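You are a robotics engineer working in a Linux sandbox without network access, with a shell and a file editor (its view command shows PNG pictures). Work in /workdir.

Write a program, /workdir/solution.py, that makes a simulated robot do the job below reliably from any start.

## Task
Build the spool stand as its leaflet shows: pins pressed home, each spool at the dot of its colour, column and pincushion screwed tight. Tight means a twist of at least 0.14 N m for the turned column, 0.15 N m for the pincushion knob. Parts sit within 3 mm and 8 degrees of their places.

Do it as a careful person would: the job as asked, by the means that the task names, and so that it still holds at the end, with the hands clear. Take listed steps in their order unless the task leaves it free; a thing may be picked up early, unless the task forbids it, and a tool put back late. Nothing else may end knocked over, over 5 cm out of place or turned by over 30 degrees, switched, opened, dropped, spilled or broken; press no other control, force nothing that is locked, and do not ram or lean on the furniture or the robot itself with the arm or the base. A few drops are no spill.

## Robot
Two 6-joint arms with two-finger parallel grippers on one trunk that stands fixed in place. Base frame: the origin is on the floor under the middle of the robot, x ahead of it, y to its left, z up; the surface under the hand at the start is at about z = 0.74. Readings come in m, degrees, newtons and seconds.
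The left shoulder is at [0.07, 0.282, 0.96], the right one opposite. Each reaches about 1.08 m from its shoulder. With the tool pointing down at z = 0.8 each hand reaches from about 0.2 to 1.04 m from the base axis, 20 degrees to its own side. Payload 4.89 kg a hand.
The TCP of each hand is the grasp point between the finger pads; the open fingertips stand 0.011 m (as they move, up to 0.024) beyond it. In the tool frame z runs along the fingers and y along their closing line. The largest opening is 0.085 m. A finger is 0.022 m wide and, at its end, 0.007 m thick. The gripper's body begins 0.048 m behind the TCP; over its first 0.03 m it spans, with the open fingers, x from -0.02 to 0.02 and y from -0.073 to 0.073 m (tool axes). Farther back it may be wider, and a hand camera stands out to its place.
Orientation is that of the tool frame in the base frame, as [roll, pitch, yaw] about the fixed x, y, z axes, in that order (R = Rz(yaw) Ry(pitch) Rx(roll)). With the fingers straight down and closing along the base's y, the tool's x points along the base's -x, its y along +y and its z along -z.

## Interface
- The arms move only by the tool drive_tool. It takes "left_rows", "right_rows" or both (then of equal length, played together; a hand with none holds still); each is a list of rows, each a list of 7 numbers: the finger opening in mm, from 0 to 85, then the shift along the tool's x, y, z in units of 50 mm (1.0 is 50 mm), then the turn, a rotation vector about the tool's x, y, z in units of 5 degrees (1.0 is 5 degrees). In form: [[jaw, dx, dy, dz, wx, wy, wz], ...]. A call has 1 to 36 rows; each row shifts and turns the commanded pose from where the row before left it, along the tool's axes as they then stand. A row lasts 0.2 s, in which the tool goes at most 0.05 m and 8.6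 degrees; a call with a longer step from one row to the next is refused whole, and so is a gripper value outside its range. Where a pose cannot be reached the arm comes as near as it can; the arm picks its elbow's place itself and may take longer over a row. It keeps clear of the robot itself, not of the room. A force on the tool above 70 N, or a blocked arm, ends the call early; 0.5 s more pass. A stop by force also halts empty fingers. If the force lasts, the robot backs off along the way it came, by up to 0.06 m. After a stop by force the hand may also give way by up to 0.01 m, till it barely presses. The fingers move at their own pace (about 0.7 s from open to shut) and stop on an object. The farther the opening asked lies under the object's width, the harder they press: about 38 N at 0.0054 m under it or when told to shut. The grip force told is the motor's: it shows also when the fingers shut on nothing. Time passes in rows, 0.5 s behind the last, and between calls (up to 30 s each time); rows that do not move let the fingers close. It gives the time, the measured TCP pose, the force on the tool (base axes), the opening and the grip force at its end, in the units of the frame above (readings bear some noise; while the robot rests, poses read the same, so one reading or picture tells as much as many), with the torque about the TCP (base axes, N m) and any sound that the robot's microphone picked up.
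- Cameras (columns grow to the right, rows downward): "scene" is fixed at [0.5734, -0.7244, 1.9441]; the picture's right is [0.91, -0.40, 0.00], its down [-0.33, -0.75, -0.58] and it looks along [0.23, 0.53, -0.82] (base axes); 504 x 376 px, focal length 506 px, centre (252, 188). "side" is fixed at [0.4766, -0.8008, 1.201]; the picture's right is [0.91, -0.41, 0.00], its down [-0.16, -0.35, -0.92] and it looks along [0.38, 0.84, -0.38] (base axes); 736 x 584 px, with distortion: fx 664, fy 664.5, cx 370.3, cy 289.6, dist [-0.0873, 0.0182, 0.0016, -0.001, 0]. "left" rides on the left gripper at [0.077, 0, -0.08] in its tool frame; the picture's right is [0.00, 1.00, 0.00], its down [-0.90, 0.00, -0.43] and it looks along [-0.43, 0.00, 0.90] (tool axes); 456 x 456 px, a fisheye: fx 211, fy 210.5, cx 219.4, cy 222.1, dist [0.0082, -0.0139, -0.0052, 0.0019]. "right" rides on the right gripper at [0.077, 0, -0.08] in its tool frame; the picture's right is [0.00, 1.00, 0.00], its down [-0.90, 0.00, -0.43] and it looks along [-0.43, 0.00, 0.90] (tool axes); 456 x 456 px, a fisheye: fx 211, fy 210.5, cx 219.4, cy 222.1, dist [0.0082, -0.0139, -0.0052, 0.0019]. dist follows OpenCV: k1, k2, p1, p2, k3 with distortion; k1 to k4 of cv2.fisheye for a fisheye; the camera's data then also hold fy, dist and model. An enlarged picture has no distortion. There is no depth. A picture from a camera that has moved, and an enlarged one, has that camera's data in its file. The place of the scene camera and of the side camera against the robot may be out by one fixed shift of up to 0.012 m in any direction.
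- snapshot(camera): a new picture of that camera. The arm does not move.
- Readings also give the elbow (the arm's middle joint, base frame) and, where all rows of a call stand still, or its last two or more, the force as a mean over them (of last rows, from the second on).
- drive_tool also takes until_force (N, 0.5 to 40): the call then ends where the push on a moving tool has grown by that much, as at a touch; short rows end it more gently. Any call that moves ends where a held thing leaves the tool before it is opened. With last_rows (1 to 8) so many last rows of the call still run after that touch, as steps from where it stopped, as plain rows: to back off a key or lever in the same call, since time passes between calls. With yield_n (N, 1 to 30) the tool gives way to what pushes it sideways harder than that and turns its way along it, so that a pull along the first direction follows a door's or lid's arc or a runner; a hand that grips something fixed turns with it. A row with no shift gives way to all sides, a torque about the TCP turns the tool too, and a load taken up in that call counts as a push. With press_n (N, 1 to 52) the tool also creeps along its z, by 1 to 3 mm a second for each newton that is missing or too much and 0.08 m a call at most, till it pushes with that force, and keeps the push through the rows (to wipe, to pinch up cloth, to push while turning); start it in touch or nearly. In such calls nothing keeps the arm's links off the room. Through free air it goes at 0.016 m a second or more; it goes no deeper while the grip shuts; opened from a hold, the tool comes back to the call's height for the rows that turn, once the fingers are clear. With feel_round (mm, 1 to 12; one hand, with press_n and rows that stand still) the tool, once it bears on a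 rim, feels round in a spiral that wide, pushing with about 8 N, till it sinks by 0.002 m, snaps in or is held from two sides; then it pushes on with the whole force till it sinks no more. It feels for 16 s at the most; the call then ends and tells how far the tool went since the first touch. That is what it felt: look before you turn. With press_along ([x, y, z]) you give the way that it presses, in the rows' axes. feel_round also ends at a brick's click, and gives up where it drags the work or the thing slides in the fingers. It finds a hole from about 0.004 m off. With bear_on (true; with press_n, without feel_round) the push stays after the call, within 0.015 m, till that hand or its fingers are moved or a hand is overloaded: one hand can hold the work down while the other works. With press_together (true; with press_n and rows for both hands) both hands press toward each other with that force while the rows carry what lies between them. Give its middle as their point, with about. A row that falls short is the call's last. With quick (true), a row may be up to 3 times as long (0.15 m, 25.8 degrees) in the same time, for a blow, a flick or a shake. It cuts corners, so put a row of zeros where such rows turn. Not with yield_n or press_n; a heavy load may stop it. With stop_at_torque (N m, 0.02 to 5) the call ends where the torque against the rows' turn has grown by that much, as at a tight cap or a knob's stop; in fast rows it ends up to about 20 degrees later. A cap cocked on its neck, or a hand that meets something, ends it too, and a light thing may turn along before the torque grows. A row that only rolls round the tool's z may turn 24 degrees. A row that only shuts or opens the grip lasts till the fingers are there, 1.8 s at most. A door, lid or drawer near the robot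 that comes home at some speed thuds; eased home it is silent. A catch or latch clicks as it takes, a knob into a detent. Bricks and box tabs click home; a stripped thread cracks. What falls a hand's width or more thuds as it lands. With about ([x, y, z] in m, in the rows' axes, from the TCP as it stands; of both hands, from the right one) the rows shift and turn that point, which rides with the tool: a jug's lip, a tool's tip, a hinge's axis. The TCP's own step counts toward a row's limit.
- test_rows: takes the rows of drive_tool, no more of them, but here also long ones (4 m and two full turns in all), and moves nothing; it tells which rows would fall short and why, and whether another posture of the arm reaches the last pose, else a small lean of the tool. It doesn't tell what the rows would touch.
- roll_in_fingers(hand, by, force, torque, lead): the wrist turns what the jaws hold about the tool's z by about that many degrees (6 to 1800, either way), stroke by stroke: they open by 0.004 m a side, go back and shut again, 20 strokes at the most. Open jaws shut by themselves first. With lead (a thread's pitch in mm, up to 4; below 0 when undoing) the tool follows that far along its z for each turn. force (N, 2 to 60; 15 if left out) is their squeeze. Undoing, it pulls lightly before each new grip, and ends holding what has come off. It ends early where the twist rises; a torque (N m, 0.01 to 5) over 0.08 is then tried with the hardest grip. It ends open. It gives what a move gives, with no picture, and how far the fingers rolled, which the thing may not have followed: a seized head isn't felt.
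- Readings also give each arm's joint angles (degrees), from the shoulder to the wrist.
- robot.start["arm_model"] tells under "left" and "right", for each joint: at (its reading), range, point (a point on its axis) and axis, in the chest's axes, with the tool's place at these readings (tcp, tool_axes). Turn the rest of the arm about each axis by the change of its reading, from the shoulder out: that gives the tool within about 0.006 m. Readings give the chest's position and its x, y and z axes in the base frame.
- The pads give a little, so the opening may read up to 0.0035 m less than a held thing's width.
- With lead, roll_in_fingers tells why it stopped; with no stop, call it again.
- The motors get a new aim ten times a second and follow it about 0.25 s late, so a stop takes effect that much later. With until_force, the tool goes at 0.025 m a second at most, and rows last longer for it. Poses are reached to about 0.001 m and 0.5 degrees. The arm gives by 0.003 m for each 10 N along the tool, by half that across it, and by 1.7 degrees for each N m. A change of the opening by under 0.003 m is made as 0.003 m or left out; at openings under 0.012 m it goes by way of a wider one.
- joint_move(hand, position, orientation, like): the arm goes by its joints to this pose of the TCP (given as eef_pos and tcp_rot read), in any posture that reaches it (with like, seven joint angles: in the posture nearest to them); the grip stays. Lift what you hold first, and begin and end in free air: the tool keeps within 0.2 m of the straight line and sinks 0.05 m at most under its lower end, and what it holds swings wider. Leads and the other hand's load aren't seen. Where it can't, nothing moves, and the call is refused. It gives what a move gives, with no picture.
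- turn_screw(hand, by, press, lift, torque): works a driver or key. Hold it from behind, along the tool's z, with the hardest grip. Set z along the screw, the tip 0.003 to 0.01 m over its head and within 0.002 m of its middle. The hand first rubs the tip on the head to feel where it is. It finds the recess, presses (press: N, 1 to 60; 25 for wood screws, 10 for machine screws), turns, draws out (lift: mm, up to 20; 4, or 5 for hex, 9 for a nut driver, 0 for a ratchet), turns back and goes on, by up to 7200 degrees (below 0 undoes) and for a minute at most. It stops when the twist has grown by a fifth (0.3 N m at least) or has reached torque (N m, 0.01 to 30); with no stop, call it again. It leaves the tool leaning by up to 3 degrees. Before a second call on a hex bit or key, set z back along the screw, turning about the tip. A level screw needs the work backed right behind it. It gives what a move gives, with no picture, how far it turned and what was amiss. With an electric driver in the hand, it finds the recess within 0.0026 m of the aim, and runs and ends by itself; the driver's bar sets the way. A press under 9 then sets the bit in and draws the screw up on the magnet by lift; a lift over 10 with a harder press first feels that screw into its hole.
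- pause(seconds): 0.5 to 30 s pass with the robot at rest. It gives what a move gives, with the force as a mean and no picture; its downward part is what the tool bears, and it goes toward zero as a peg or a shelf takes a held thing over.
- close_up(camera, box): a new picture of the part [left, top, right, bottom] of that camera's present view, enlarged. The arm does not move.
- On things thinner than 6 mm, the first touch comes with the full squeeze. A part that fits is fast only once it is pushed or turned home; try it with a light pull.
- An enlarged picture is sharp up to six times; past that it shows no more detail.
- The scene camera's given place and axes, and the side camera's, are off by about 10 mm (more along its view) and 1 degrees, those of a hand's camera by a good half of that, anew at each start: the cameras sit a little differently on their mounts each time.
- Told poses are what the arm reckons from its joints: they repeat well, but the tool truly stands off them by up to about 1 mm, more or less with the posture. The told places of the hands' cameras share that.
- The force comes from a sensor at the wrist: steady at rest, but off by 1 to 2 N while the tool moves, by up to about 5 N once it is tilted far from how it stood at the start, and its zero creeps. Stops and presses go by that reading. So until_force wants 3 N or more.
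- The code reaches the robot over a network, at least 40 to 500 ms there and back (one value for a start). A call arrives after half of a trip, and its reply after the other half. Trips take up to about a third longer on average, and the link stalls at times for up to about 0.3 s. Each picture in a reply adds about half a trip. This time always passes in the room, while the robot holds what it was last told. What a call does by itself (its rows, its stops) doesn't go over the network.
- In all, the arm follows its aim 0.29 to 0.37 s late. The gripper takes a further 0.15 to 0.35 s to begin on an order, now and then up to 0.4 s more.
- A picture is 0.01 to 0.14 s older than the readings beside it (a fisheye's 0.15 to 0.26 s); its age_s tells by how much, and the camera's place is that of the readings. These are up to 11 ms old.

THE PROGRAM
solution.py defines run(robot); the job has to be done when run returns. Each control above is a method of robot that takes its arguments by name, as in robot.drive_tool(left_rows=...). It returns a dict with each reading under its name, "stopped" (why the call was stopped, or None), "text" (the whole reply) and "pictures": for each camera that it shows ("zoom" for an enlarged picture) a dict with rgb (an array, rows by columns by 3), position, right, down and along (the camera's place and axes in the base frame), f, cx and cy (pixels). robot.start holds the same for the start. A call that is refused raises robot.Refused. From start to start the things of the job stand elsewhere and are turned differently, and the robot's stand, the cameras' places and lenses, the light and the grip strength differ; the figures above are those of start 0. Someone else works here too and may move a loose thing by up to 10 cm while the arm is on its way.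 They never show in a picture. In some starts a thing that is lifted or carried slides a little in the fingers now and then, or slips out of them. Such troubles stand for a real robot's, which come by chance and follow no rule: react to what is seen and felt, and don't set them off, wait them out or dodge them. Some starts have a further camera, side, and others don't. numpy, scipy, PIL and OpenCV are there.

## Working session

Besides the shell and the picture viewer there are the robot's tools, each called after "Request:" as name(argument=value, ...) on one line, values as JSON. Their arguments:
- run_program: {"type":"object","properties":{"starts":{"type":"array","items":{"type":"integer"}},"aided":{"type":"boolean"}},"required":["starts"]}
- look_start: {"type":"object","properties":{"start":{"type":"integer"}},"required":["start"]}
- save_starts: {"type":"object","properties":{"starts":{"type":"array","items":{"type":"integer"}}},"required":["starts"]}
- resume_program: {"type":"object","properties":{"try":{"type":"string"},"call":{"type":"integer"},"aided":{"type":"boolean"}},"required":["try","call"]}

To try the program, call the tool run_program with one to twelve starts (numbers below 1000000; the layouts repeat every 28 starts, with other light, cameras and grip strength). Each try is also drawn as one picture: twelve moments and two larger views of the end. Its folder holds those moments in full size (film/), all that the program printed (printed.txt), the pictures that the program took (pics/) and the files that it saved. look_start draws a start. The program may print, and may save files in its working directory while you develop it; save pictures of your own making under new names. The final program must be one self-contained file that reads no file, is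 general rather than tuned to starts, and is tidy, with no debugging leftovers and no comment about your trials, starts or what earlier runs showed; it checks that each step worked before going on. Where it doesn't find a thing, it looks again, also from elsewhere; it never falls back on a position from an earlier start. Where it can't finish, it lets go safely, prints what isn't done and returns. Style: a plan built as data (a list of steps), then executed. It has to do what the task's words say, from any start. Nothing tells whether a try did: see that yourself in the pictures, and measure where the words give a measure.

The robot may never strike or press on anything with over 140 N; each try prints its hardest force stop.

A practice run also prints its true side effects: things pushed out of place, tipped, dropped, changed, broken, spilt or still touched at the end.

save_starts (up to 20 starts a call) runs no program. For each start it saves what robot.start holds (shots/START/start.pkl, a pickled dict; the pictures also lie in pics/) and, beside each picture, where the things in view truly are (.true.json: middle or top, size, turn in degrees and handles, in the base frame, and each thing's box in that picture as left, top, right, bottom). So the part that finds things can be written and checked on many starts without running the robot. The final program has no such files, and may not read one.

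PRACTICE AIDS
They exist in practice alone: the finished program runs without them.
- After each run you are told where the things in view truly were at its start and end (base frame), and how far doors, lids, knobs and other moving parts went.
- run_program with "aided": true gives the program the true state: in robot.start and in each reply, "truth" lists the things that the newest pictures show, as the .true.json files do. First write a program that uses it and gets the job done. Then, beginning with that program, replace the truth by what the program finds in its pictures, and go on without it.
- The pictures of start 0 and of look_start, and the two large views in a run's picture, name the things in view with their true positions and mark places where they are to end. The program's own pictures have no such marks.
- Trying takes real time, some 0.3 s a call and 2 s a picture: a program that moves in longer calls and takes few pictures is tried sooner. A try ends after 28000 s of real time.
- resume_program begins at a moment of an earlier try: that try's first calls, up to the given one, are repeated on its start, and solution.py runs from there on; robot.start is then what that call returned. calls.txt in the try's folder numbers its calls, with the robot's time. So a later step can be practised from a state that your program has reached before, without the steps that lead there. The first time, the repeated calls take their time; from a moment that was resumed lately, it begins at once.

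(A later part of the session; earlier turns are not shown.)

```bash
cd /workdir && cat src/p2_vision.py
```

```text
# ---------------------------------------------------------------- pictures

# Each colour against the table's: its hue (degrees), its saturation and the logarithm of its brightness.
COLOURS = {
    "red": (11, 0.56, -1.0), "yellow": (50, 0.38, -0.4), "green": (101, 0.22, -0.85), "blue": (-140, 0.31, -0.68),
    "pink": (-23, 0.1, -0.22), "purple": (-92, 0.11, -0.9), "crimson": (-2, 0.3, -0.95), "brass": (44, 0.41, -1.5),
    "gold": (44, 0.47, -0.85), "cherry": (33, 0.38, -0.8), "maple": (40, 0.18, -0.4), "walnut": (24, 0.24, -1.08),
    "slate": (-146, 0.065, -0.95), "white": (-135, 0.043, 0.17), "steel": (0, 0.0, -0.1)}
DIRECTIONS = 8
BLIND = np.float32(0.3)
RAY_SHARES = np.linspace(0.02, 1, 40) ** 1.6


def camera_pose(picture):
    axes = np.column_stack([picture["right"], picture["down"], picture["along"]])
    return frame(Rotation.from_matrix(axes).as_matrix(), picture["position"])


def stitched(tiles, f=800.0):
    """One picture out of enlarged pictures that were taken from the same place."""
    windows = np.array([(np.array([[0, 0], tile["rgb"].shape[1::-1]]) - [tile["cx"], tile["cy"]]) / tile["f"]
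                        for tile in tiles])
    centre = -windows[:, 0].min(axis=0) * f
    size = tuple(int(value) for value in windows[:, 1].max(axis=0) * f + centre)
    total = 0
    for tile, window in zip(tiles, windows):
        ramps = [np.minimum(np.arange(n), np.arange(n)[::-1]) for n in tile["rgb"].shape[:2]]
        weight = np.outer(*ramps)[..., None].astype(np.float32)
        scale = f / tile["f"]
        warp = np.column_stack([np.eye(2) * scale, window[0] * f + centre + (scale - 1) / 2])
        total = total + cv2.warpAffine(np.dstack([tile["rgb"] * weight, weight]), warp, size)
    rgb = (total[..., :3] / np.maximum(total[..., 3:], 0.01)).round().astype(np.uint8)
    return dict(tiles[0], rgb=rgb, blank=total[..., 3] == 0, f=f, cx=centre[0], cy=centre[1])


def bodies_of(solids, pose):
    return [(solid, pose @ solid.place) for solid in solids]


def bulk_of(things):
    return [body for thing in things for body in bodies_of(thing.shape.bulk, thing.pose)]


class View:
    """An enlarged picture of a hand camera, with the fingers as they stood in it."""

    def __init__(self, picture, hand):
        self.hand, self.rgb, self.f = hand, picture["rgb"].astype(np.float32), picture["f"]
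        self.centre = np.array([picture["cx"], picture["cy"]]) - 0.5
        self.size = np.array(self.rgb.shape[1::-1])
        self.told = raised(hand.pose, -hand.height_error) @ hand.mount
        self.fingers = [(Block(low / MM - 1, high / MM + 1), hand.pose) for low, high in gripper_boxes(hand.gap)[:9]]
        self.filled = cv2.dilate(np.float32(picture.get("blank", np.zeros(self.size[::-1]))), np.ones((9, 9))) == 0
        self.smooth = cv2.GaussianBlur(self.rgb, (0, 0), 1.0)

    @property
    def pose(self):
        return raised(self.told, self.hand.height_error) @ self.hand.lens_error

    def project(self, points, pose=None):
        local = carry(inverse(self.pose if pose is None else pose), points)
        return local[..., :2] / np.maximum(local[..., 2:], MM) * self.f + self.centre

    def on_level(self, pixel, height):
        """Where the ray through a pixel comes to this height."""
        pose = self.pose
        ray = pose[:3, :3] @ np.append((pixel - self.centre) / self.f, 1)
        return pose[:3, 3] + ray * (height - pose[2, 3]) / ray[2]

    def pixel_size(self, point):
        return carry(inverse(self.pose), point)[2] / self.f

    def within(self, points):
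        pixels = self.project(points)
        inside = ((pixels > 3) & (pixels < self.size - 4)).all(axis=1)
        inside[inside] = self.filled[tuple(pixels[inside].astype(int).T[::-1])]
        return inside

    def median(self, points):
        """The middling colour at these points."""
        return np.median(self.smooth[tuple(self.project(points[self.within(points)]).astype(int).T[::-1])], axis=0)

    def unhidden(self, points, bodies):
        """Which of the points lie behind none of the bodies."""
        rays = unit(self.pose[:3, 3] - points)
        seen = np.ones(len(points), bool)
        for solid, pose in bodies:
            offsets = carry(pose, solid.middle) - points
            along = (offsets * rays).sum(axis=1)
            half = np.sqrt(np.maximum(solid.radius ** 2 - (offsets ** 2).sum(axis=1) + along ** 2, 0))
            near = seen & (half > 0) & (along + half > 0)
            if near.any():
                first = np.maximum(along - half, 0)[near, None]
                steps = first + ((along + half)[near, None] - first) * RAY_SHARES
                samples = points[near, None] + rays[near, None] * steps[..., None]
                seen[near] = ~solid.holds(carry(inverse(pose), samples)).any(axis=1)
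        return seen

    def outline(self, bodies, screens=()):
        """Points on the bodies' edges that neither they nor the screens hide, with their normals in the picture."""
        edges = [(pose, *solid.edges(carry(inverse(pose), self.pose[:3, 3]))) for solid, pose in bodies]
        points = np.concatenate([carry(pose, points) for pose, points, _ in edges])
        tangents = np.concatenate([tangents @ pose[:3, :3].T for pose, _, tangents in edges])
        seen = self.unhidden(points, [*bodies, *screens])
        points, tangents = points[seen], tangents[seen]
        along = unit(self.project(points + 0.1 * MM * tangents) - self.project(points))
        return points, along[:, ::-1] * [-1, 1]

    def painted(self, shape, pose):
        """For each colour of the shape, the points of it that face the camera."""
        patches = {}
        for colour, (points, normals) in shape.paint.items():
            points = carry(pose, points)
            points = points[((normals @ pose[:3, :3].T) * unit(self.pose[:3, 3] - points)).sum(axis=1) > 0.17]
            points = points[::len(points) // 60 + 1]
            points = points[self.unhidden(points, bodies_of(shape.solids, pose))]
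            if len(points) > 3:
                patches[colour] = points
        return patches

    def nearest_edges(self, pixels, normals, reach):
        """How far along each normal the nearest clear edge lies, and its contrast to a pixel."""
        steps = np.arange(-reach, reach + 0.01, 0.25)
        profiles = 0
        for aside in (-2, 0, 2):
            places = (pixels + aside * normals[:, ::-1] * [1, -1])[:, None] + normals[:, None] * steps[:, None]
            profiles = profiles + cv2.remap(self.smooth, places.astype(np.float32), None, cv2.INTER_CUBIC) / 3
        slopes = cv2.GaussianBlur(np.linalg.norm(np.gradient(profiles, 0.25, axis=1), axis=2), (7, 1), 1.5)
        peaks = np.zeros_like(slopes)
        peaks[:, 1:-1] = slopes[:, 1:-1] * ((slopes[:, 1:-1] >= slopes[:, 2:]) & (slopes[:, 1:-1] > slopes[:, :-2]))
        best = np.argmax(np.sqrt(peaks) * np.exp(-0.5 * (steps / (0.6 * reach)) ** 2), axis=1)
        return steps[best], peaks[np.arange(len(best)), best]

    def covered(self, things):
        """A mask of the pixels that tell nothing new: off the picture, on a finger or on one of the things."""
        mask = (~self.filled).astype(np.uint8)
        for solid, pose in self.fingers + bulk_of(things):
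            points = carry(pose, solid.corners(solid.radius / 3))
            if carry(inverse(self.pose), points)[:, 2].min() > 10 * MM:
                cv2.fillConvexPoly(mask, cv2.convexHull(self.project(points).round().astype(np.int32)), 1)
        return cv2.dilate(mask, np.ones((7, 7)))


def edge_maps(rgb):
    """For each direction, how clear and sharp an edge lies across it at each pixel."""
    light = cv2.GaussianBlur(np.log(rgb + 25), (0, 0), 0.9)
    dx, dy = cv2.Sobel(light, -1, 1, 0) / 8, cv2.Sobel(light, -1, 0, 1) / 8
    xx, xy, yy = (dx * dx).mean(axis=2), (dx * dy).mean(axis=2), (dy * dy).mean(axis=2)
    energy = xx + yy + 1e-9
    steep = np.sqrt(energy)
    crest = np.maximum(steep - 0.8 * cv2.GaussianBlur(steep, (0, 0), 2.5), 0) ** 2
    clear = crest / (crest + 0.004 ** 2)
    return [clear * np.square(np.square((c * c * xx + 2 * c * s * xy + s * s * yy) / energy))
            for c, s in ((math.cos(a), math.sin(a)) for a in np.arange(DIRECTIONS) * math.pi / DIRECTIONS)]


def directions_of(normals):
    """The edge map that each normal belongs to, and weights by which the rarer directions count for more."""
    directions = np.round(np.arctan2(normals[:, 1], normals[:, 0]) / math.pi * DIRECTIONS).astype(int) % DIRECTIONS
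    weights = np.bincount(directions)[directions] ** -0.5
    return directions, weights / weights.sum()


def likeness(relative, colour):
    """How near each pixel, taken against the table's colour, is to the colour of that name."""
    hue, saturation, light = COLOURS[colour]
    total = relative.sum(axis=-1) + 1e-3
    phases = np.array([0, 120, 240], np.float32) * DEG - hue * DEG
    apart = (((relative @ np.cos(phases) / total - saturation) / (0.02 + 0.3 * saturation)) ** 2
             + (relative @ np.sin(phases) / total / (0.022 + 0.07 * saturation)) ** 2)
    return np.exp(-0.5 * (apart + ((np.log(total / 3) - light) / (0.25 + 0.3 * abs(light))) ** 2))


def match(view, covered, shape, poses, reach, grain):
    """Slides a shape over a view, in poses that share their middle; returns the best (score, pose)."""
    middle = carry(poses[0], shape.middle)
    size = view.pixel_size(middle)
    if size <= 0 or not view.within(middle + reach * circle(8)).any():
        return 0.0, poses[0]
    scale = max(1.0, grain / size)
    slack = math.ceil(reach / size / scale)
    half = slack + math.ceil(1.7 * shape.extent / size / scale)
    full = round((2 * half + 1) * scale)
    corner = (view.project(middle) - full / 2).round()
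    rgb, blind = (cv2.resize(cv2.warpAffine(image, np.column_stack([np.eye(2), -corner]), (full, full),
                                            borderMode=cv2.BORDER_REPLICATE),
                             (2 * half + 1,) * 2, interpolation=cv2.INTER_AREA) for image in (view.rgb, covered))
    tints = {colour: np.where(blind, BLIND, likeness(rgb / view.hand.table_colour, colour)) for colour in shape.paint}
    if reach > 35 * MM and cv2.blur(next(iter(tints.values())), (3, 3)).max() < 0.5:
        return 0.0, poses[0]
    edges = [np.where(blind, BLIND, layer) for layer in edge_maps(rgb)]

    def cells(points):
        pixels = (view.project(points) - corner + 0.5) * (2 * half + 1) / full
        return np.clip(pixels.astype(int), slack, 2 * half - slack)

    def slid(layers, places, weights):
        return sum(float(weight) * layer[y - slack:y + slack + 1, x - slack:x + slack + 1]
                   for layer, (x, y), weight in zip(layers, places, weights))

    best = 0.0, poses[0]
    for pose in poses:
        points, normals = view.outline(bodies_of(shape.solids, pose))
        if len(points) == 0:
            continue
        spaced = np.unique(cells(points) // 2, axis=0, return_index=True)[1]
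        directions, weights = directions_of(normals[spaced])
        scores = slid([edges[k] for k in directions], cells(points[spaced]), weights)
        patches = [slid(itertools.repeat(tints[colour]), cells(spots), itertools.repeat(1 / len(spots)))
                   for colour, spots in view.painted(shape, pose).items()]
        if patches:
            scores = scores ** 0.6 * (patches[0] * np.mean(patches, axis=0)) ** 0.2
        if scores.max() > best[0]:
            offset = (np.array(np.unravel_index(scores.argmax(), scores.shape))[::-1] - slack) * scale
            best = float(scores.max()), shift(*(view.on_level(view.project(middle) + offset, middle[2]) - middle)) @ pose
    return best


def likeliest(view, bodies, others, turns, shifts, odds):
    """The small motion that lays the bodies' outline best on the edges of a view.

    It is one of the turns and then one of the shifts; odds holds the logarithm of each pair's chance.
    """
    scale = max(1.0, 0.55 * MM / view.pixel_size(carry(bodies[0][1], bodies[0][0].middle)))
    layers = np.array(edge_maps(cv2.resize(view.rgb, None, fx=1 / scale, fy=1 / scale, interpolation=cv2.INTER_AREA)))
    scores = np.array(odds)
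    for row, turned in zip(scores, turns):
        points, normals = view.outline([(solid, turned @ pose) for solid, pose in bodies], others + view.fingers)
        points, normals = points[view.within(points)], normals[view.within(points)]
        if len(points) >= 12:
            spaced = np.unique(view.project(points) // (3 * scale), axis=0, return_index=True)[1]
            cells = ((view.project(points[spaced] + shifts[:, None]) + 0.5) / scale).astype(int)
            cells = cells.clip(0, np.array(layers.shape[:0:-1]) - 1)
            directions, weights = directions_of(normals[spaced])
            row += 40 * layers[directions, cells[..., 1], cells[..., 0]] @ weights
    best_turn, best_shift = np.unravel_index(scores.argmax(), scores.shape)
    return shift(*shifts[best_shift]) @ turns[best_turn]


def log_chances(angles, offsets, angle_spread, offset_spreads):
    """For each pair of an angle and an offset, the logarithm of its chance by the normal law."""
    return -0.5 * np.add.outer((angles / angle_spread) ** 2, ((offsets / offset_spreads) ** 2).sum(axis=1))


def refine(view, bodies, others, pivot, spread, reach=6.0):
    """Fits bodies that move as one to the edges of a view.

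    spread tells how far they may shift along and turn about the pivot's axes. Returns the motion
    and the share of their outline that then lies on an edge.
    """
    def motion(change):
        return pivot @ shift(*(change * spread)[:3]) @ turn(*(change * spread)[3:]) @ inverse(pivot)

    change, share = np.zeros(6), 0.0
    noise = max(0.5, 0.12 * MM / view.pixel_size(bodies[0][1][:3, 3]))
    for span in np.geomspace(reach, 2.0 + noise, 6).tolist() + [2.0 + noise] * 2:
        moved = motion(change)
        points, normals = view.outline([(solid, moved @ pose) for solid, pose in bodies])
        seen = view.within(points) & view.unhidden(points, others + view.fingers)
        if seen.sum() < max(12, 0.04 * len(seen)):
            return np.eye(4), 0.0
        points, normals, pixels = points[seen], normals[seen], view.project(points[seen])
        offsets, contrast = view.nearest_edges(pixels, normals, span)
        slopes = np.column_stack([
            ((view.project(carry(motion(change + nudge) @ inverse(moved), points)) - pixels) * normals).sum(axis=1)
            for nudge in 0.01 * np.eye(6)]) / 0.01
        step, trust = np.zeros(6), directions_of(normals)[1] * contrast / (contrast + 4) * 40 / noise ** 2
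        for _ in range(5):
            weighted = slopes.T * trust / (1 + ((offsets - slopes @ step) / (span / 3)) ** 2)
            step = np.linalg.solve(weighted @ slopes + np.eye(6), weighted @ offsets - change)
        change = change + step
        share = float(np.mean((np.abs(offsets) < 2 * noise) & (contrast > 1.2)))
    return motion(change), share


ON_TABLE = np.array([5 * MM, 5 * MM, 0.5 * MM, 0, 0, 5 * DEG])


def best_of(findings):
    return max(findings, key=lambda finding: finding[0])


def tip_shows(view, shape, pose):
    """How plainly the thin end of a shape shows where this pose puts it."""
    tip = carry(pose, shape.tip)
    tip = tip[view.within(tip) & view.unhidden(tip, view.fingers + bodies_of(shape.trunk, pose))]
    return likeness(view.median(tip) / view.hand.table_colour, next(iter(shape.paint))) if len(tip) > 2 else BLIND


def settle(view, covered, thing, pose, reach, others):
    """The exact place of a thing on a level top, near a rough one and whichever way round: (score, pose)."""
    shape, found = thing.shape, []
    for reading in shape.readings(pose):
        _, pose = match(view, covered, shape, [reading], reach, shape.grain)
        if shape.keyed:
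            turns = [pose @ turn(z=degrees * DEG) for degrees in range(0, 360, 5)]
            _, pose = match(view, covered, shape, turns, 1.5 * shape.grain, 1.2 * MM)
        middle = carry(pose, shape.middle)
        spread = ON_TABLE if thing.has_heading(pose) else ON_TABLE * [1, 1, 1, 0, 0, 0]
        pose = refine(view, bodies_of(shape.solids, pose), bulk_of(others), shift(*middle), spread,
                      max(5.0, 2.5 * shape.grain / view.pixel_size(middle)))[0] @ pose
        score, _ = match(view, covered, shape, [pose], 0.0, shape.grain / 1.5)
        found.append((score + 0.5 * tip_shows(view, shape, pose), score, pose))
    return best_of(found)[1:]


def search(views, thing, rests, others, spots, reach):
    """Looks for a thing in each way of resting round each of the spots; returns the best (score, pose).

    Of two likely places, the one that a second view bears out is taken.
    """
    shape, masks, rough, ranked = thing.shape, {view: view.covered(others) for view in views}, [], [(0.0, 0.0, None)]
    for view, rest, spot in itertools.product(views, rests, spots):
        score, pose = match(view, masks[view], shape, [shift(*spot) @ pose for pose in rest], reach, 1.3 * shape.grain)
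        if score > BLIND:
            rough.append((score, pose, view))
    for _, pose, view in sorted(rough, key=lambda entry: -entry[0])[:6]:
        score, pose = settle(view, masks[view], thing, pose, 10 * MM + shape.grain, others)
        backing = [match(second, masks[second], shape, [pose], 20 * MM, shape.grain)[0]
                   for second in views if second is not view]
        ranked.append((score + max([0.7 * score] + backing), score, pose))
    return best_of(ranked)[1:]
```

```bash
cd /workdir && cat src/p3_hand.py src/p4_bench.py
```

```text
# ---------------------------------------------------------------- room to move

def box_corners(boxes):
    picks = np.array(list(itertools.product((0, 1), repeat=3)))
    return boxes[:, picks, np.arange(3)].reshape(-1, 3)


def clearance(tool, boxes, cloud, floor=TABLE, links=()):
    """The least distance of boxes in the tool frame, and of the arm's links, from a cloud and a floor."""
    least = carry(tool, box_corners(boxes))[:, 2].min() - floor
    local = carry(inverse(tool), cloud)
    local = local[((local > boxes.min((0, 1)) - 30 * MM) & (local < boxes.max((0, 1)) + 30 * MM)).all(axis=1)]
    if len(local):
        outside = np.maximum(np.maximum(boxes[:, :1] - local, local - boxes[:, 1:]), 0)
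        least = min(least, math.sqrt((outside ** 2).sum(axis=-1).min()))
    for start, end, radius in links:
        lowest = min(start[2], end[2]) - radius - 10 * MM
        least = min(least, lowest - TABLE)
        near = cloud[cloud[:, 2] > lowest - 30 * MM] - start
        if len(near):
            link = end - start
            nearest = np.clip(near @ link / (link @ link), 0, 1)[:, None] * link
            least = min(least, np.linalg.norm(near - nearest, axis=1).min() - radius - 10 * MM)
    return least


def sweep(side, first, last, step):
    """The postures on the way from one to another, at most a step and 8 degrees apart."""
    count = 1
    while True:
        postures = np.linspace(first, last, count + 1)
        tools = [arm_at(side, joints)[0] for joints in postures]
        longest = max(max(distance(a, b) / step, np.linalg.norm(rotation_between(a, b)) / (8 * DEG))
                      for a, b in zip(tools, tools[1:]))
        if longest <= 1 and np.abs(last - first).max() <= count * 12 * DEG:
            return list(postures[1:])
        count = max(count + 1, math.ceil(count * longest))


def headroom(side, joints, lowest, boxes, cloud, floor):
    """The least rise of a posture, from the lowest up, at which the arm stands clear of everything."""
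    rises, rooms = lowest + np.arange(22) * 15 * MM, []
    for rise in rises:
        tool, links = arm_at(side, lifted(joints, rise))
        rooms.append(clearance(tool, boxes, cloud, floor, links))
        if rooms[-1] > 18 * MM:
            return rise
    if max(rooms) < 4 * MM:
        raise Trouble("no free way for the arm")
    return rises[np.argmax(np.array(rooms) > max(rooms) - 3 * MM)]


def route(side, start, goal, boxes, cloud, loaded):
    """Poses that lead up from the start, across above everything and down to the goal; a load goes slow and low."""
    first, last = posture(side, start), joints_for(side, goal, spare=0)
    if last is None:
        raise Trouble("a pose is out of reach")
    stations = [first] + sweep(side, first, last, 25 * MM if loaded else 40 * MM)
    levels = np.array([arm_at(side, joints)[0][2, 3] for joints in stations])
    floor, lowest = (TABLE, levels.min() - levels) if loaded else (TABLE + 65 * MM, 0 * levels)
    lowest[[0, -1]] = 0
    needs = levels + [headroom(side, joints, low, boxes, cloud, floor) for joints, low in zip(stations, lowest)]
    apart = np.abs(np.subtract.outer(*[np.arange(len(needs))] * 2))
    heights = (needs - 40 * MM * np.maximum(apart - 1, 0)).max(axis=1)
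    rises = np.minimum(np.maximum.accumulate(heights), np.maximum.accumulate(heights[::-1])[::-1]) - levels

    def climb(joints, rise):
        return [lifted(joints, height) for height in np.linspace(0, rise, math.ceil(rise / (40 * MM)) + 1)]

    postures = (climb(first, rises[0]) + [lifted(joints, rise) for joints, rise in zip(stations, rises)]
                + climb(last, rises[-1])[::-1])
    return [arm_at(side, joints)[0] for a, b in zip(postures, postures[1:]) for joints in sweep(side, a, b, 48 * MM)]


# ---------------------------------------------------------------- the hands

GIVE = 0.42 * MM


class Hand:
    """One arm with its gripper and camera.

    pose is the tool's measured pose and aim the commanded one, from which the rows count.
    """

    def __init__(self, robot, name, side):
        self.robot, self.name, self.side = robot, name, side
        self.height_error, self.lens_error, self.table_colour = 0.0, np.eye(4), None
        self.force_zero, self.torque_zero = np.zeros(3), np.zeros(3)
        self.read(robot.start)
        self.aim, self.arrivals, self.opening = self.pose, 0, WIDEST
        self.fisheye = robot.start["pictures"][name]
        self.mount = inverse(self.pose) @ camera_pose(self.fisheye)
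        self.load, self.grasp, self.parked = None, None, False

    def read(self, reply):
        axes = Rotation.from_euler("xyz", reply[f"{self.name}_tcp_rot"], degrees=True).as_matrix()
        self.pose = raised(frame(axes, reply[f"{self.name}_eef_pos"]), self.height_error)
        self.force = reply.get(f"{self.name}_mean force", reply[f"{self.name}_ft_force"]) - self.force_zero
        self.torque = reply[f"{self.name}_ft_torque"] - self.torque_zero
        self.gap = reply[f"{self.name}_finger_gap"]
        self.roll = self.side * reply[f"{self.name}_joint angles"][6] * DEG
        self.heard = str(reply.get("heard") or "")

    def drive(self, poses, rest=2, free=True, **options):
        """Plays one row for each pose and rests; returns why the robot stopped, or None."""
        poses = [self.aim] + list(poses)
        poses += poses[-1:] * rest
        rows = [[round(float(value), 6) for value in (self.opening / MM, *((inverse(a) @ b)[:3, 3] / (50 * MM)),
                                                      *(rotation_between(a, b) / (5 * DEG)))]
                for a, b in zip(poses, poses[1:])]
        for first in range(0, len(rows), 36):
            try:
                reply = self.robot.drive_tool(**{f"{self.name}_rows": rows[first:first + 36]}, **options)
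            except self.robot.Refused as refusal:
                raise Trouble(f"the robot refused a move: {refusal}") from refusal
            self.read(reply)
            self.aim = self.pose if reply["stopped"] else poses[min(first + 36, len(rows))]
            self.mind_load(reply["stopped"] or "")
            if reply["stopped"]:
                self.arrivals = 0
                return reply["stopped"]
        if free:
            self.arrivals = 1 if distance(self.aim, self.pose) > 2 * MM else min(self.arrivals + 1, 5)
            self.aim = blend(self.aim, self.pose, 1 / self.arrivals)
        return None

    def mind_load(self, stopped):
        if self.load and self.opening == 0 and ("left the tool" in stopped or self.gap < 0.5 * self.grasp.width):
            lost, self.load = self.load, None
            lost.lose()
            raise Trouble(f"the {lost.name} slipped out of the fingers")

    def line(self, goal, step=30 * MM, **options):
        angle = np.linalg.norm(rotation_between(self.aim, goal))
        count = max(1, math.ceil(max(distance(self.aim, goal) / step, angle / (8 * DEG))))
        return self.drive([blend(self.aim, goal, (k + 1) / count) for k in range(count)], **options)

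    def go(self, goal, **options):
        """A straight move that nothing may stop."""
        stopped = self.line(goal, **options)
        if stopped:
            raise Trouble(f"the {self.name} hand was stopped: {stopped}")

    def travel(self, goal, cloud):
        boxes = gripper_boxes(max(self.gap, self.opening))
        if self.load:
            points = carry(self.load.seat, self.load.shape.cloud)
            boxes = np.concatenate([boxes, [[points.min(axis=0), points.max(axis=0)]]])
        stopped = self.drive(route(self.side, self.aim, goal, boxes, cloud, bool(self.load)))
        if stopped or distance(self.pose, goal) > 8 * MM:
            raise Trouble(f"the {self.name} hand did not arrive: {stopped}")

    def set_opening(self, opening):
        self.opening = min(opening, WIDEST)
        self.drive([], rest=1, free=False)

    def tare(self):
        """Takes what the wrist feels in free air as its zero."""
        self.drive([], rest=3, free=False)
        self.force_zero, self.torque_zero = self.force_zero + self.force, self.torque_zero + self.torque
        self.force, self.torque = np.zeros(3), np.zeros(3)

    def press(self, force, poses=(), rest=8, **options):
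        """Pushes straight down with this force while the rows play; returns why it stopped, or None."""
        stopped = self.drive(poses, rest, free=False, press_n=float(max(1.0, force + self.force_zero[2])),
                             press_along=[float(value) for value in -self.aim[2, :3]], **options)
        self.aim, self.arrivals = self.pose, 0
        return stopped

    def stir(self, radius):
        """Circles under a light push, so that what the hand holds can find its hole."""
        middle = self.aim
        self.press(4, [shift(*radius * spoke) @ middle for spoke in circle(12)] + [middle], rest=1)

    def ease(self):
        """Takes the push off what the hand presses on."""
        for _ in range(3):
            if self.force[2] < 2.0:
                break
            self.drive([raised(self.aim, min(self.force[2], 25) * GIVE)], free=False)
            self.aim, self.arrivals = self.pose, 0

    def picture(self, low, high):
        """An enlarged picture of the rays between two corners, given as slopes in the camera's axes."""
        (left, top), (right, bottom), (u, v) = low, high, (np.array(low) + high) / 2
        window = np.array([[left, v], [u, top], [right, v], [u, bottom]])
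        pixels = (unit(window) * np.arctan(np.linalg.norm(window, axis=1, keepdims=True)) * self.fisheye["f"]
                  + [self.fisheye["cx"], self.fisheye["cy"]])
        box = np.clip(pixels[np.arange(4), [0, 1, 0, 1]], 0, len(self.fisheye["rgb"]))
        try:
            return self.robot.close_up(camera=self.name, box=[round(value) for value in box])["pictures"]["zoom"]
        except self.robot.Refused as refusal:
            raise Trouble(f"the robot refused a picture: {refusal}") from refusal

    def look(self, middle, radius):
        """A view of a ball round a point."""
        local = carry(inverse(self.pose @ self.mount @ self.lens_error), middle)
        half = radius * np.linalg.norm(local) / local[2] ** 2
        return View(self.picture(local[:2] / local[2] - half, local[:2] / local[2] + half), self)

    def panorama(self):
        """A wide view of all that lies before the fingers."""
        centres = [np.array(centre) for centre in itertools.product((-0.54, 0.0, 0.54), (-0.52, 0.0))]
        return View(stitched([self.picture(centre - 0.33, centre + 0.33) for centre in centres]), self)

    def camera_at(self, eye, axes):
        """The tool's pose with these axes that puts the camera at the eye."""
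        return frame(axes[:3, :3], np.array(eye) - axes[:3, :3] @ self.mount[:3, 3])


# ---------------------------------------------------------------- knowing where things are

THINGS = {
    "leaflet": LEAFLET, "base": BASE, "rack": RACK, "column": COLUMN, "deck": DECK,
    **{f"pin {number}": PIN for number in range(1, 6)},
    **{f"{colour} spool": shape for colour, shape in SPOOLS.items()},
    "knob": KNOB, "bobbin 1": BOBBIN, "bobbin 2": BOBBIN, "thimble": THIMBLE}
LANDMARKS = ("leaflet", "base", "rack", "column")
# The flat tops on which a part that has slipped may come to lie.
LEDGES = {BASE: 24 * MM, DECK: 7.8 * MM, RACK: 26 * MM}

# Where the left camera stands for a survey, and the tool's tilt; the right one stands opposite.
VIEWPOINTS = [((0.38, 0.26, 1.22), -25 * DEG), ((0.64, 0.26, 1.16), 0.0), ((0.78, 0.20, 1.16), -6 * DEG)]
PARKING = np.array([0.42, 0.40, 1.10])
# The scores at which a finding counts, and the share of an outline that has to lie on edges.
SURE, LIKELY, FITS = 0.48, 0.38, 0.45


def grid(xs, ys, zs):
    return np.array(list(itertools.product(xs, ys, zs)))


class Bench:
    """The hands and the things, and the looking that keeps their places true."""

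    def __init__(self, robot):
        self.hands = [Hand(robot, "left", 1), Hand(robot, "right", -1)]
        self.things = {name: Thing(name, shape) for name, shape in THINGS.items()}
        for pin, slot in zip((thing for thing in self.things.values() if thing.shape is PIN), RACK_SLOTS):
            pin.host, pin.seat = self.things["rack"], slot
        self.things["column"].upset = True
        self.detours = itertools.cycle(25 * MM * circle(7)[[3, 0, 4, 1, 5, 2, 6]])

    def others(self, *things):
        return [other for other in self.things.values() if other.pose is not None and other not in things]

    def with_riders(self, thing):
        return [thing] + [other for other in self.things.values() if other.rides_on(thing)]

    def seat_of(self, step):
        return step.seat if step.host is None else self.things[step.host].pose @ step.seat

    def cloud(self, *things):
        """Points on everything but these things and the hands' loads, and on the walls that may stand beside them."""
        known = self.others(*things, *(hand.load for hand in self.hands))
        sides = [other.pose[1, 3] for other in self.others()] + [-0.44, 0.44]
        walls = grid(np.arange(0.2, 1.3, 0.05), (min(sides) - 0.22, max(sides) + 0.22), np.arange(TABLE, 1.5, 0.05))
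        return np.concatenate([walls] + [carry(other.pose, other.shape.cloud) for other in known])

    def park(self, hand):
        if not hand.parked:
            hand.travel(shift(*PARKING * [1, hand.side, 1]) @ hand_axes(math.pi, 0), self.cloud())
            hand.parked = True

    def fly(self, hand, goal):
        """Brings a hand to a pose above the things, with the other hand out of its way."""
        self.park(next(other for other in self.hands if other is not hand))
        hand.parked = False
        hand.travel(goal, self.cloud())

    def fit(self, view, thing, spread, reach, guess=np.eye(4), pivot=None):
        """Corrects a thing's pose by a view, beginning with a guessed motion; returns whether it then fits."""
        pose, pivot = guess @ thing.pose, shift(*thing.middle) if pivot is None else pivot
        motion, share = refine(view, bodies_of(thing.shape.solids, pose), bulk_of(self.others(thing)), pivot, spread,
                               max(4.0, reach / view.pixel_size(thing.middle)))
        if share > FITS:
            thing.put(motion @ pose, thing.host)
        return share > FITS

    def follow(self, view, thing):
        """Finds a thing that may have been pushed or turned a little; returns whether it is there."""
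        ticks, angles = np.arange(-14, 15) * 0.75 * MM, np.arange(-7, 8) * 1.5 * DEG
        offsets, pivot = grid(ticks, ticks, [0.0]), shift(*thing.middle)
        guess = likeliest(view, bodies_of(thing.shape.solids, thing.pose), bulk_of(self.others(thing)),
                          [pivot @ turn(z=angle) @ inverse(pivot) for angle in angles], offsets,
                          log_chances(angles, offsets, 5 * DEG, 5 * MM))
        return self.fit(view, thing, ON_TABLE * [0.3, 0.3, 0.5, 0, 0, 0.3], 1.5 * MM, guess)

    def recognise(self, views, thing, anew):
        """A loose thing in wide views: near its last place, on the table, or on something that it fell on."""
        shape, others = thing.shape, self.others(*self.with_riders(thing))
        if thing.pose is not None and not anew:
            if any(part.fast for part in self.with_riders(thing)) and any(self.follow(view, thing) for view in views):
                return 1.0, thing.pose
            score, pose = best_of(settle(view, view.covered(others), thing, thing.pose, 15 * MM, others) for view in views)
            if score > LIKELY:
                return 1.0, pose
        cell = 0.1 if shape.extent < 0.05 else 0.15
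        spots = grid(np.arange(0.45, 1.26, cell), np.arange(-0.65, 0.66, cell), [TABLE])
        rests = shape.rests[shape is PIN:] if thing.upset else shape.rests[:1]
        rack = self.things["rack"]
        found = [settle(view, view.covered([other for other in others if other is not rack]), thing, rack.pose @ slot,
                        4 * MM, others) for view in views for slot in self.free_slots(thing)]
        found.append(search(views, thing, rests, others, spots, 0.55 * cell))
        for ledge in [other for other in others if other.shape in LEDGES and thing.upset and not anew]:
            if best_of(found)[0] < SURE:
                top = carry(ledge.pose, UP * LEDGES[ledge.shape])
                hiding = [other for other in others if other is not ledge and (
                    other.pose[2, 3] + other.shape.height > top[2] or not ledge.rides_on(other))]
                found.append(search(views, thing, rests, hiding, [top], ledge.shape.radius))
        return best_of(found)

    def free_slots(self, thing):
        """The places in the rack that are open to a thing."""
        rack = self.things["rack"]
        if thing.shape is not PIN or rack.pose is None:
            return []
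        pins = [other for other in self.others(thing) if other.shape is PIN]
        return [slot for slot in RACK_SLOTS if all(distance(rack.pose @ slot, pin.pose) > 20 * MM for pin in pins)]

    def survey(self, names=THINGS, anew=False):
        """Finds the things on the table, from further viewpoints while any is in doubt, and never twice alike."""
        scores = {self.things[name]: 0.0 for name in names if self.things[name].host is None}
        detour = next(self.detours)
        for eye, tilt in VIEWPOINTS:
            views = []
            for hand in self.hands:
                self.fly(hand, hand.camera_at((eye + detour) * [1, hand.side, 1], hand_axes(math.pi, tilt)))
                if not hand.load and hand.opening < WIDEST:
                    hand.set_opening(WIDEST)
                views.append(hand.panorama())
                if hand.table_colour is None:
                    hand.table_colour = views[-1].median(grid(np.arange(0.58, 1, 0.015), np.arange(-0.4, 0.4, 0.025), [TABLE]))
            for thing in [thing for thing, score in scores.items() if score < SURE]:
                score, pose = self.recognise(views, thing, anew)
                if score > max(LIKELY, scores[thing]):
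                    scores[thing] = score
                    swapped = thing.shape is RACK and thing.pose is not None and pose[:, 0] @ thing.pose[:, 0] < 0
                    thing.put(pose @ turn(z=math.pi * swapped))
            if min(scores.values()) >= SURE:
                break

    def calibration_poses(self, hand, count=6):
        """Poses from which a hand's camera faces the base in ways as different as the arm allows."""
        target, cloud, options = self.things["base"].middle, self.cloud(), []
        for lean, side, azimuth in itertools.product((0, 20, 40), (-25, 0, 25), range(0, 360, 20)):
            axes = turn(x=side * DEG, y=-lean * DEG) @ hand_axes(azimuth * DEG, 0)
            sight = (axes @ hand.mount)[:3, 2]
            tool = hand.camera_at(target - 0.27 * sight, axes)
            joints = joints_for(hand.side, tool, spare=15 * MM)
            if joints is not None and sight[2] < -0.7 and clearance(
                    tool, gripper_boxes(WIDEST), cloud, TABLE + 50 * MM, arm_at(hand.side, joints)[1]) > 40 * MM:
                options.append((joints[5], tool))
        if len(options) < count:
            raise Trouble(f"the {hand.name} camera cannot get round the base")
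        chosen = [min(options, key=lambda option: option[0])]
        while len(chosen) < count:
            chosen.append(max(options, key=lambda option: min(
                np.linalg.norm(rotation_between(option[1], tool)) for _, tool in chosen)))
        return [tool for _, tool in sorted(chosen, key=lambda option: option[0])]

    def calibrate(self, hand):
        """Finds how a hand's camera sits on its mount, from views of the base's dots."""
        base, sightings = self.things["base"], []
        dots = np.array([solid.place[:3, 3] + UP * solid.z[-1] for solid in BASE.solids[2:]])
        for tool in self.calibration_poses(hand):
            self.fly(hand, tool)
            view = hand.look(base.middle, 0.115)
            covered, sight = view.covered([]), unit(base.middle - view.pose[:3, 3])
            _, pose = best_of(match(view, covered, BASE, [shift(*depth * MM * sight) @ base.pose], 25 * MM, 2 * MM)
                              for depth in range(-35, 36, 5))
            score, pose = settle(view, covered, base, pose, 3 * MM, [])
            motion, share = refine(view, bodies_of(BASE.solids, pose), [], pose, np.array([6 * MM] * 3 + [2 * DEG] * 3))
            if min(score, share) > SURE:
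                sightings.append((view, motion @ pose))
        if len(sightings) < 4:
            raise Trouble(f"the {hand.name} camera did not see the base well")
        spread = np.array([6 * MM, 6 * MM, 12 * MM] + [0.6 * DEG] * 3 + [1 * MM, 30 * MM, 30 * MM, 20 * DEG])

        def unpack(values):
            error = values * spread
            return (shift(*error[:3]) @ turn(*error[3:6]), error[6],
                    shift(*base.pose[:2, 3] + error[7:9], TABLE) @ turn(z=heading(sightings[0][1][:, 0]) + error[9]))

        def misses(values):
            lens, height, pose = unpack(values)
            return np.concatenate([values] + [
                (view.project(carry(pose, dots), raised(view.told, height) @ lens)
                 - view.project(carry(seen, dots))).ravel() for view, seen in sightings])

        lens, height, pose = unpack(least_squares(misses, np.zeros(len(spread)), loss="soft_l1", f_scale=1.5).x)
        hand.pose, hand.aim = (raised(tool, height - hand.height_error) for tool in (hand.pose, hand.aim))
        hand.lens_error, hand.height_error = lens, height
        base.put(pose)
```

```bash
cd /workdir && sed -n 1,290p src/p5_job.py
```

```text
# ---------------------------------------------------------------- the plan

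@dataclass
class Step:
    """A part is to be joined to a host at a seat.

    The two first meet lead_in above the seat, and below entry the part has found its way.
    A screwed part is turned till it takes the twist (N m).
    """
    part: str
    joint: str
    host: str = None
    seat: np.ndarray = None
    lead_in: float = 0.0
    entry: float = 0.0
    twist: float = 0.0


# The deck is set a little against the way in which the knob may draw it along.
PLAN = [
    Step("base", "slide"),
    Step("column", "screw", "base", around(0, 0, 24), 13 * MM, 9.5 * MM, twist=0.22),
    *[Step(f"pin {number}", "press", "base", around(53.9, degrees, 10), 14 * MM, 9 * MM)
      for number, degrees in enumerate(DOT_DEGREES.values(), 1)],
    *[Step(f"{colour} spool", "rest", "base", around(53.9, degrees, 24), 56 * MM, 12 * MM)
      for colour, degrees in DOT_DEGREES.items()],
    Step("deck", "rest", "base", around(0, 2.5, 140), 35.5 * MM, 12 * MM),
    Step("knob", "screw", "deck", around(0, 0, 25.8), 10 * MM, 8.3 * MM, twist=0.17),
    Step("bobbin 1", "rest", "deck", around(43, 120, 7.8), 15 * MM, 7 * MM),
    Step("bobbin 2", "rest", "deck", around(43, 240, 7.8), 15 * MM, 7 * MM),
    Step("thimble", "rest", "deck", around(43, 0, 7.8), 16 * MM, 7 * MM)]


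# ---------------------------------------------------------------- choosing grasps

# Where a standing part is held (mm): its width there, the height, and how much lower the fingers may reach.
GRIPS = {BASE: (7.9, 33, 5.5), COLUMN: (31.6, 112, 13.2), PIN: (5.9, 54, 14), DECK: (30, 19, 6.5),
         KNOB: (47.7, 12, 5.5), BOBBIN: (20.6, 6.5, 4.7), THIMBLE: (18.2, 10, 7),
         **{shape: (31.9, 44, 14) for shape in SPOOLS.values()}}
# Where else than at its middle a lying part may be held.
FURTHER_HOLDS = {PIN: (59,), COLUMN: (45, 91)}
TWO_ENDED = (PIN, BOBBIN, *SPOOLS.values())
# The most that the tool may tilt (degrees) for each kind of joint.
STEEPEST = {"slide": 30, "screw": 0, "press": 45, "rest": 30, "stand": 60}
HOVER = 70 * MM


@dataclass
class Grasp:
    """A way to hold a thing.

    tool is the tool's pose in the thing's frame, and slant its angle (degrees) to the thing's axis;
    pinch is the point between the pads in the tool's frame.
    """
    tool: np.ndarray
    slant: float
    pinch: np.ndarray
    width: float
    opening: float


@dataclass
class Move:
    """A hand takes a thing that rests in a pose, and brings it to a step's seat."""
    hand: Hand
    thing: Thing
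    pose: np.ndarray
    grasp: Grasp
    step: Step


def opening_for(shape):
    return max(GRIPS[shape][0] + 14, 24) * MM


def tipped(pose):
    """By how many degrees a thing's axis leans from upright."""
    return round(math.degrees(math.acos(np.clip(pose[2, 2], -1, 1))))


def tilt_for(slant, pose):
    """The tool's tilt in the room (degrees) when it holds a thing at a slant to the thing's axis."""
    return slant - math.copysign(tipped(pose), slant)


def spins_for(slant, pose):
    """Groups of like turns (degrees) about a thing's axis from which the tool can come at it."""
    if abs(pose[2, 2]) > 0.9:
        return [range(0, 360, 15)]
    return [[(0 if slant > 0 else 180) + roll] for roll in (0, -12, 12, -24, 24)]


def holds(shape, pose):
    """Where a thing in this pose can be held: (width, height on its axis, reach below that, opening)."""
    if tipped(pose) <= 25:
        yield *np.array(GRIPS[shape]) * MM, opening_for(shape)
        return
    body, clear = shape.solids[0], carry(pose, shape.middle)[2] - carry(pose, shape.cloud)[:, 2].min()
    for height in [shape.middle[2], *np.array(FURTHER_HOLDS.get(shape, ())) * MM]:
        width = 2 * np.interp(height + np.linspace(-1, 1, 23) * PAD_HALF_WIDTH, body.z, body.r).max()
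        yield width, height, min(clear, height, 16 * MM) - 1.2 * MM, max(width + 11 * MM, 17 * MM)


def grasps(shape, pose):
    """The ways to hold a thing that rests in this pose, each with the spins that the thing itself allows."""
    slants = [slant for slant in range(-180, 181, 15) if abs(tilt_for(slant, pose)) <= 60]
    for (width, height, depth, opening), slant in itertools.product(holds(shape, pose), slants):
        axes = hand_axes(0, slant * DEG)
        for spins in spins_for(slant, pose):
            x, y, z = (pose @ turn(z=spins[0] * DEG) @ axes)[2, :3]
            across, below = -7.5 * MM * x, depth - (opening / 2 + 7 * MM) * abs(y)
            pinch = np.array([across, 0, fingertip(width) - (PAD_HALF_WIDTH * abs(x) + across * x - below) / z])
            tool = shift(z=height) @ axes @ shift(*-pinch)
            if below > min(3 * MM, 0.9 * depth):
                yield Grasp(tool, slant, pinch, width, opening), [spin for spin in spins if clearance(
                    turn(z=spin * DEG) @ tool, gripper_boxes(opening), shape.cloud, -1.0) > 2.5 * MM]


def awkwardness(hand, tool, boxes, cloud, floor, rise):
    """How ill a pose and the way straight up from it suit a hand; infinite where they don't."""
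    lowest = carry(tool, box_corners(boxes))[:, 2].reshape(-1, 8).min(axis=1) - floor
    postures = [joints_for(hand.side, raised(tool, height)) for height in (0, rise / 5, rise / 2, rise)]
    if lowest.min() < 1 * MM or lowest[8:].min() < 8 * MM or any(joints is None for joints in postures):
        return math.inf
    room = 14 * MM
    for joints in postures:
        pose, links = arm_at(hand.side, joints)
        room = min(room, clearance(pose, boxes, cloud, 0.0, links))
        if room < 4 * MM:
            return math.inf
    stretch = max(0.0, 35 * DEG - (postures[-1][2] - postures[-1][1])) / (15 * DEG)
    tilt = math.acos(min(1.0, -tool[2, 2])) + 2 * abs(tool[2, 1]) * (floor < TABLE + 2 * MM)
    return (14 * MM - room) / (2.5 * MM) + abs(postures[0][5]) / (120 * DEG) + stretch + tilt / (20 * DEG)


def plan_move(bench, thing, steps):
    """The best way to take a thing and bring it to the first of the steps that can be reached, or None."""
    shape, cloud = thing.shape, bench.cloud(*bench.with_riders(thing))

    def costs(hand, pose, grasp, opening, spins, rise):
        floor = carry(pose, shape.cloud)[:, 2].min()
        above, boxes = cloud[cloud[:, 2] > floor + 1 * MM], gripper_boxes(opening)
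        found = {spin: awkwardness(hand, pose @ turn(z=spin * DEG) @ grasp.tool, boxes, above, floor, rise)
                 for spin in spins}
        return {spin: cost for spin, cost in found.items() if cost < math.inf}

    if isinstance(thing.host, Hand):
        takes = [(thing.host, thing.pose, replace(thing.host.grasp, tool=inverse(thing.seat)), {0: 0.0})]
    else:
        flipped = thing.pose @ shift(z=shape.height) @ turn(x=math.pi)
        takes = [(hand, pose, grasp, costs(hand, pose, grasp, grasp.opening, spins, HOVER))
                 for pose in [thing.pose] + [flipped] * (shape in TWO_ENDED and tipped(thing.pose) > 25)
                 for grasp, spins in grasps(shape, pose) for hand in bench.hands]
    for step in steps:
        target, moves = bench.seat_of(step), []
        keyed = shape.keyed and step.joint != "stand"
        for hand, pose, grasp, taking in takes:
            if taking and abs(tilt_for(grasp.slant, target)) <= STEEPEST[step.joint]:
                spins = taking if keyed else itertools.chain(*spins_for(grasp.slant, target))
                for last, cost in costs(hand, target, grasp, opening_for(shape), spins, step.lead_in + HOVER).items():
                    first = last if keyed else min(taking, key=taking.get)
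                    moves.append((taking[first] + cost + hand.parked, Move(
                        hand, thing, pose, replace(grasp, tool=turn(z=first * DEG) @ grasp.tool),
                        replace(step, seat=step.seat @ turn(z=(last - first) * DEG)))))
        if moves:
            return min(moves, key=lambda entry: entry[0])[1]
    return None


def from_segment(points, start, end):
    """How far points lie from a straight way, as seen from above."""
    offsets, way = points[:, :2] - start[:2], (end - start)[:2]
    return np.linalg.norm(offsets - np.clip(offsets @ way / (way @ way + 1e-9), 0, 1)[:, None] * way, axis=1)


def beyond_reach(point):
    """How far a point lies outside the part of the table where both hands work at ease."""
    return max(0.0, *(np.linalg.norm((point - shoulder(side))[:2]) - 0.8 for side in (1, -1)))


def resting_places(bench, thing, lane=None):
    """Steps that set a thing down near the robot: in the rack, standing, or else lying with its top end forward."""
    taken = cKDTree(bench.cloud(thing)[:, :2])
    steps = [Step(thing.name, "stand", "rack", slot, 20 * MM, 10 * MM) for slot in bench.free_slots(thing)]
    for rest in thing.shape.rests[:1 + (tipped(thing.pose) > 25)]:
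        options = []
        for spot in grid(np.arange(0.61, 0.86, 0.03), np.arange(-0.39, 0.4, 0.03), [TABLE]):
            forward = heading(shoulder(math.copysign(1, spot[1])) - spot)
            pose = shift(*spot) @ turn(z=forward) @ rest[0]
            points = carry(pose, thing.shape.cloud[::7])
            room = min(taken.query(points[:, :2])[0].min(), 70 * MM)
            if lane:
                room = min(room, from_segment(points, *lane).min() - BASE.radius)
            way = np.linalg.norm((spot - thing.middle)[:2])
            if room > 22 * MM and way > 30 * MM and points[:, 0].min() > 0.55:
                options.append((0.04 * way + 0.4 * beyond_reach(spot) - room, pose))
        chosen = []
        for _, pose in sorted(options, key=lambda option: option[0]):
            if len(chosen) < 10 and all(distance(pose, other) > 50 * MM for other in chosen):
                chosen.append(pose)
        steps += [Step(thing.name, "stand", None, pose) for pose in chosen]
    return steps


def base_place(bench):
    """Where the base is to stand for both hands to work on it, and the things that are in its way there."""
    base = bench.things["base"]
    start = base.pose[:3, 3]
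    clouds = {other: carry(other.pose, other.shape.cloud) for other in bench.others(*bench.with_riders(base))}
    options = [(25 * beyond_reach(start) - 0.6, start, [])]
    for spot in grid(np.arange(0.64, 0.82, 0.01), np.arange(-0.15, 0.16, 0.01), [TABLE]):
        blockers = [other for other, points in clouds.items() if from_segment(points, start, spot).min()
                    < min(BASE.radius + 14 * MM, from_segment(points, start, start).min() - 1 * MM)]
        if all(other.shape in GRIPS and other.host is None for other in blockers):
            options.append((25 * beyond_reach(spot) + 0.6 * len(blockers) + np.linalg.norm(spot - start), spot, blockers))
    return min(options, key=lambda option: option[0])[1:]


# ---------------------------------------------------------------- doing it

ATTEMPTS = 7
FAST_JOINTS = ("press", "screw")
# A twist (N m) that is safely over what the task asks for.
TIGHT = 0.17
# How far a fit may move a part that is in the fingers or on its seat, along and about each axis.
IN_FINGERS = np.array([0.4 * MM, 0.5 * MM, 0.15 * MM, 0.3 * DEG, 0.3 * DEG, 1.5 * DEG])
ON_SEAT = np.array([0.7 * MM, 0.7 * MM, 1 * MM, 0.7 * DEG, 0.7 * DEG, 3 * DEG])


def level(pose, height):
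    return shift(*pose[:2, 3], height) @ turn(z=heading(pose[:, 0]))


class Builder:
    """Carries out the steps of the plan."""

    def __init__(self, robot):
        self.bench, self.calibrated = Bench(robot), set()

    def prepare(self):
        """Leaves the hands empty and clear, the cameras calibrated and the things found."""
        bench = self.bench
        for hand in bench.hands:
            if not hand.load and hand.opening == 0:
                hand.set_opening(hand.gap + 20 * MM)
        waiting = [hand for hand in bench.hands if hand not in self.calibrated]
        if waiting:
            bench.survey(LANDMARKS, anew=True)
            self.found("base")
        for hand in waiting:
            bench.calibrate(hand)
            self.calibrated.add(hand)
        bench.survey(anew=bool(waiting))
        self.empty_hands()

    def empty_hands(self):
        for hand in self.bench.hands:
            if hand.load:
                self.relocate(hand.load, resting_places(self.bench, hand.load))

    def found(self, name):
        thing = self.bench.things[name]
        if thing.pose is None:
            raise Trouble(f"the {name} is nowhere to be seen")
        return thing

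    def perform(self, step):
        """Does one step. A part that got lost and was seen nowhere else is felt for on its seat."""
        bench, thing = self.bench, self.bench.things[step.part]
        if step.joint == "slide":
            return self.slide(self.found(step.part))
        host = self.found(step.host)
        if (thing.pose is None and thing.upset
                or self.found(step.part).loose and distance(thing.pose, bench.seat_of(step)) < 5 * MM):
            thing.put(bench.seat_of(step), host)
        for _ in range(4):
            move = self.relocate(thing, [step] + (resting_places(bench, thing) if thing.loose else []))
            if move.step.joint == step.joint:
                return self.check(move.hand, step)
        raise Trouble(f"no grasp brings the {thing.name} to its place")

    def slide(self, base):
        """Draws the base over the table, by its stud, to where both hands reach it."""
        bench = self.bench
        spot, blockers = base_place(bench)
        lane = base.pose[:3, 3], spot
        if np.array_equal(*lane):
            return
```

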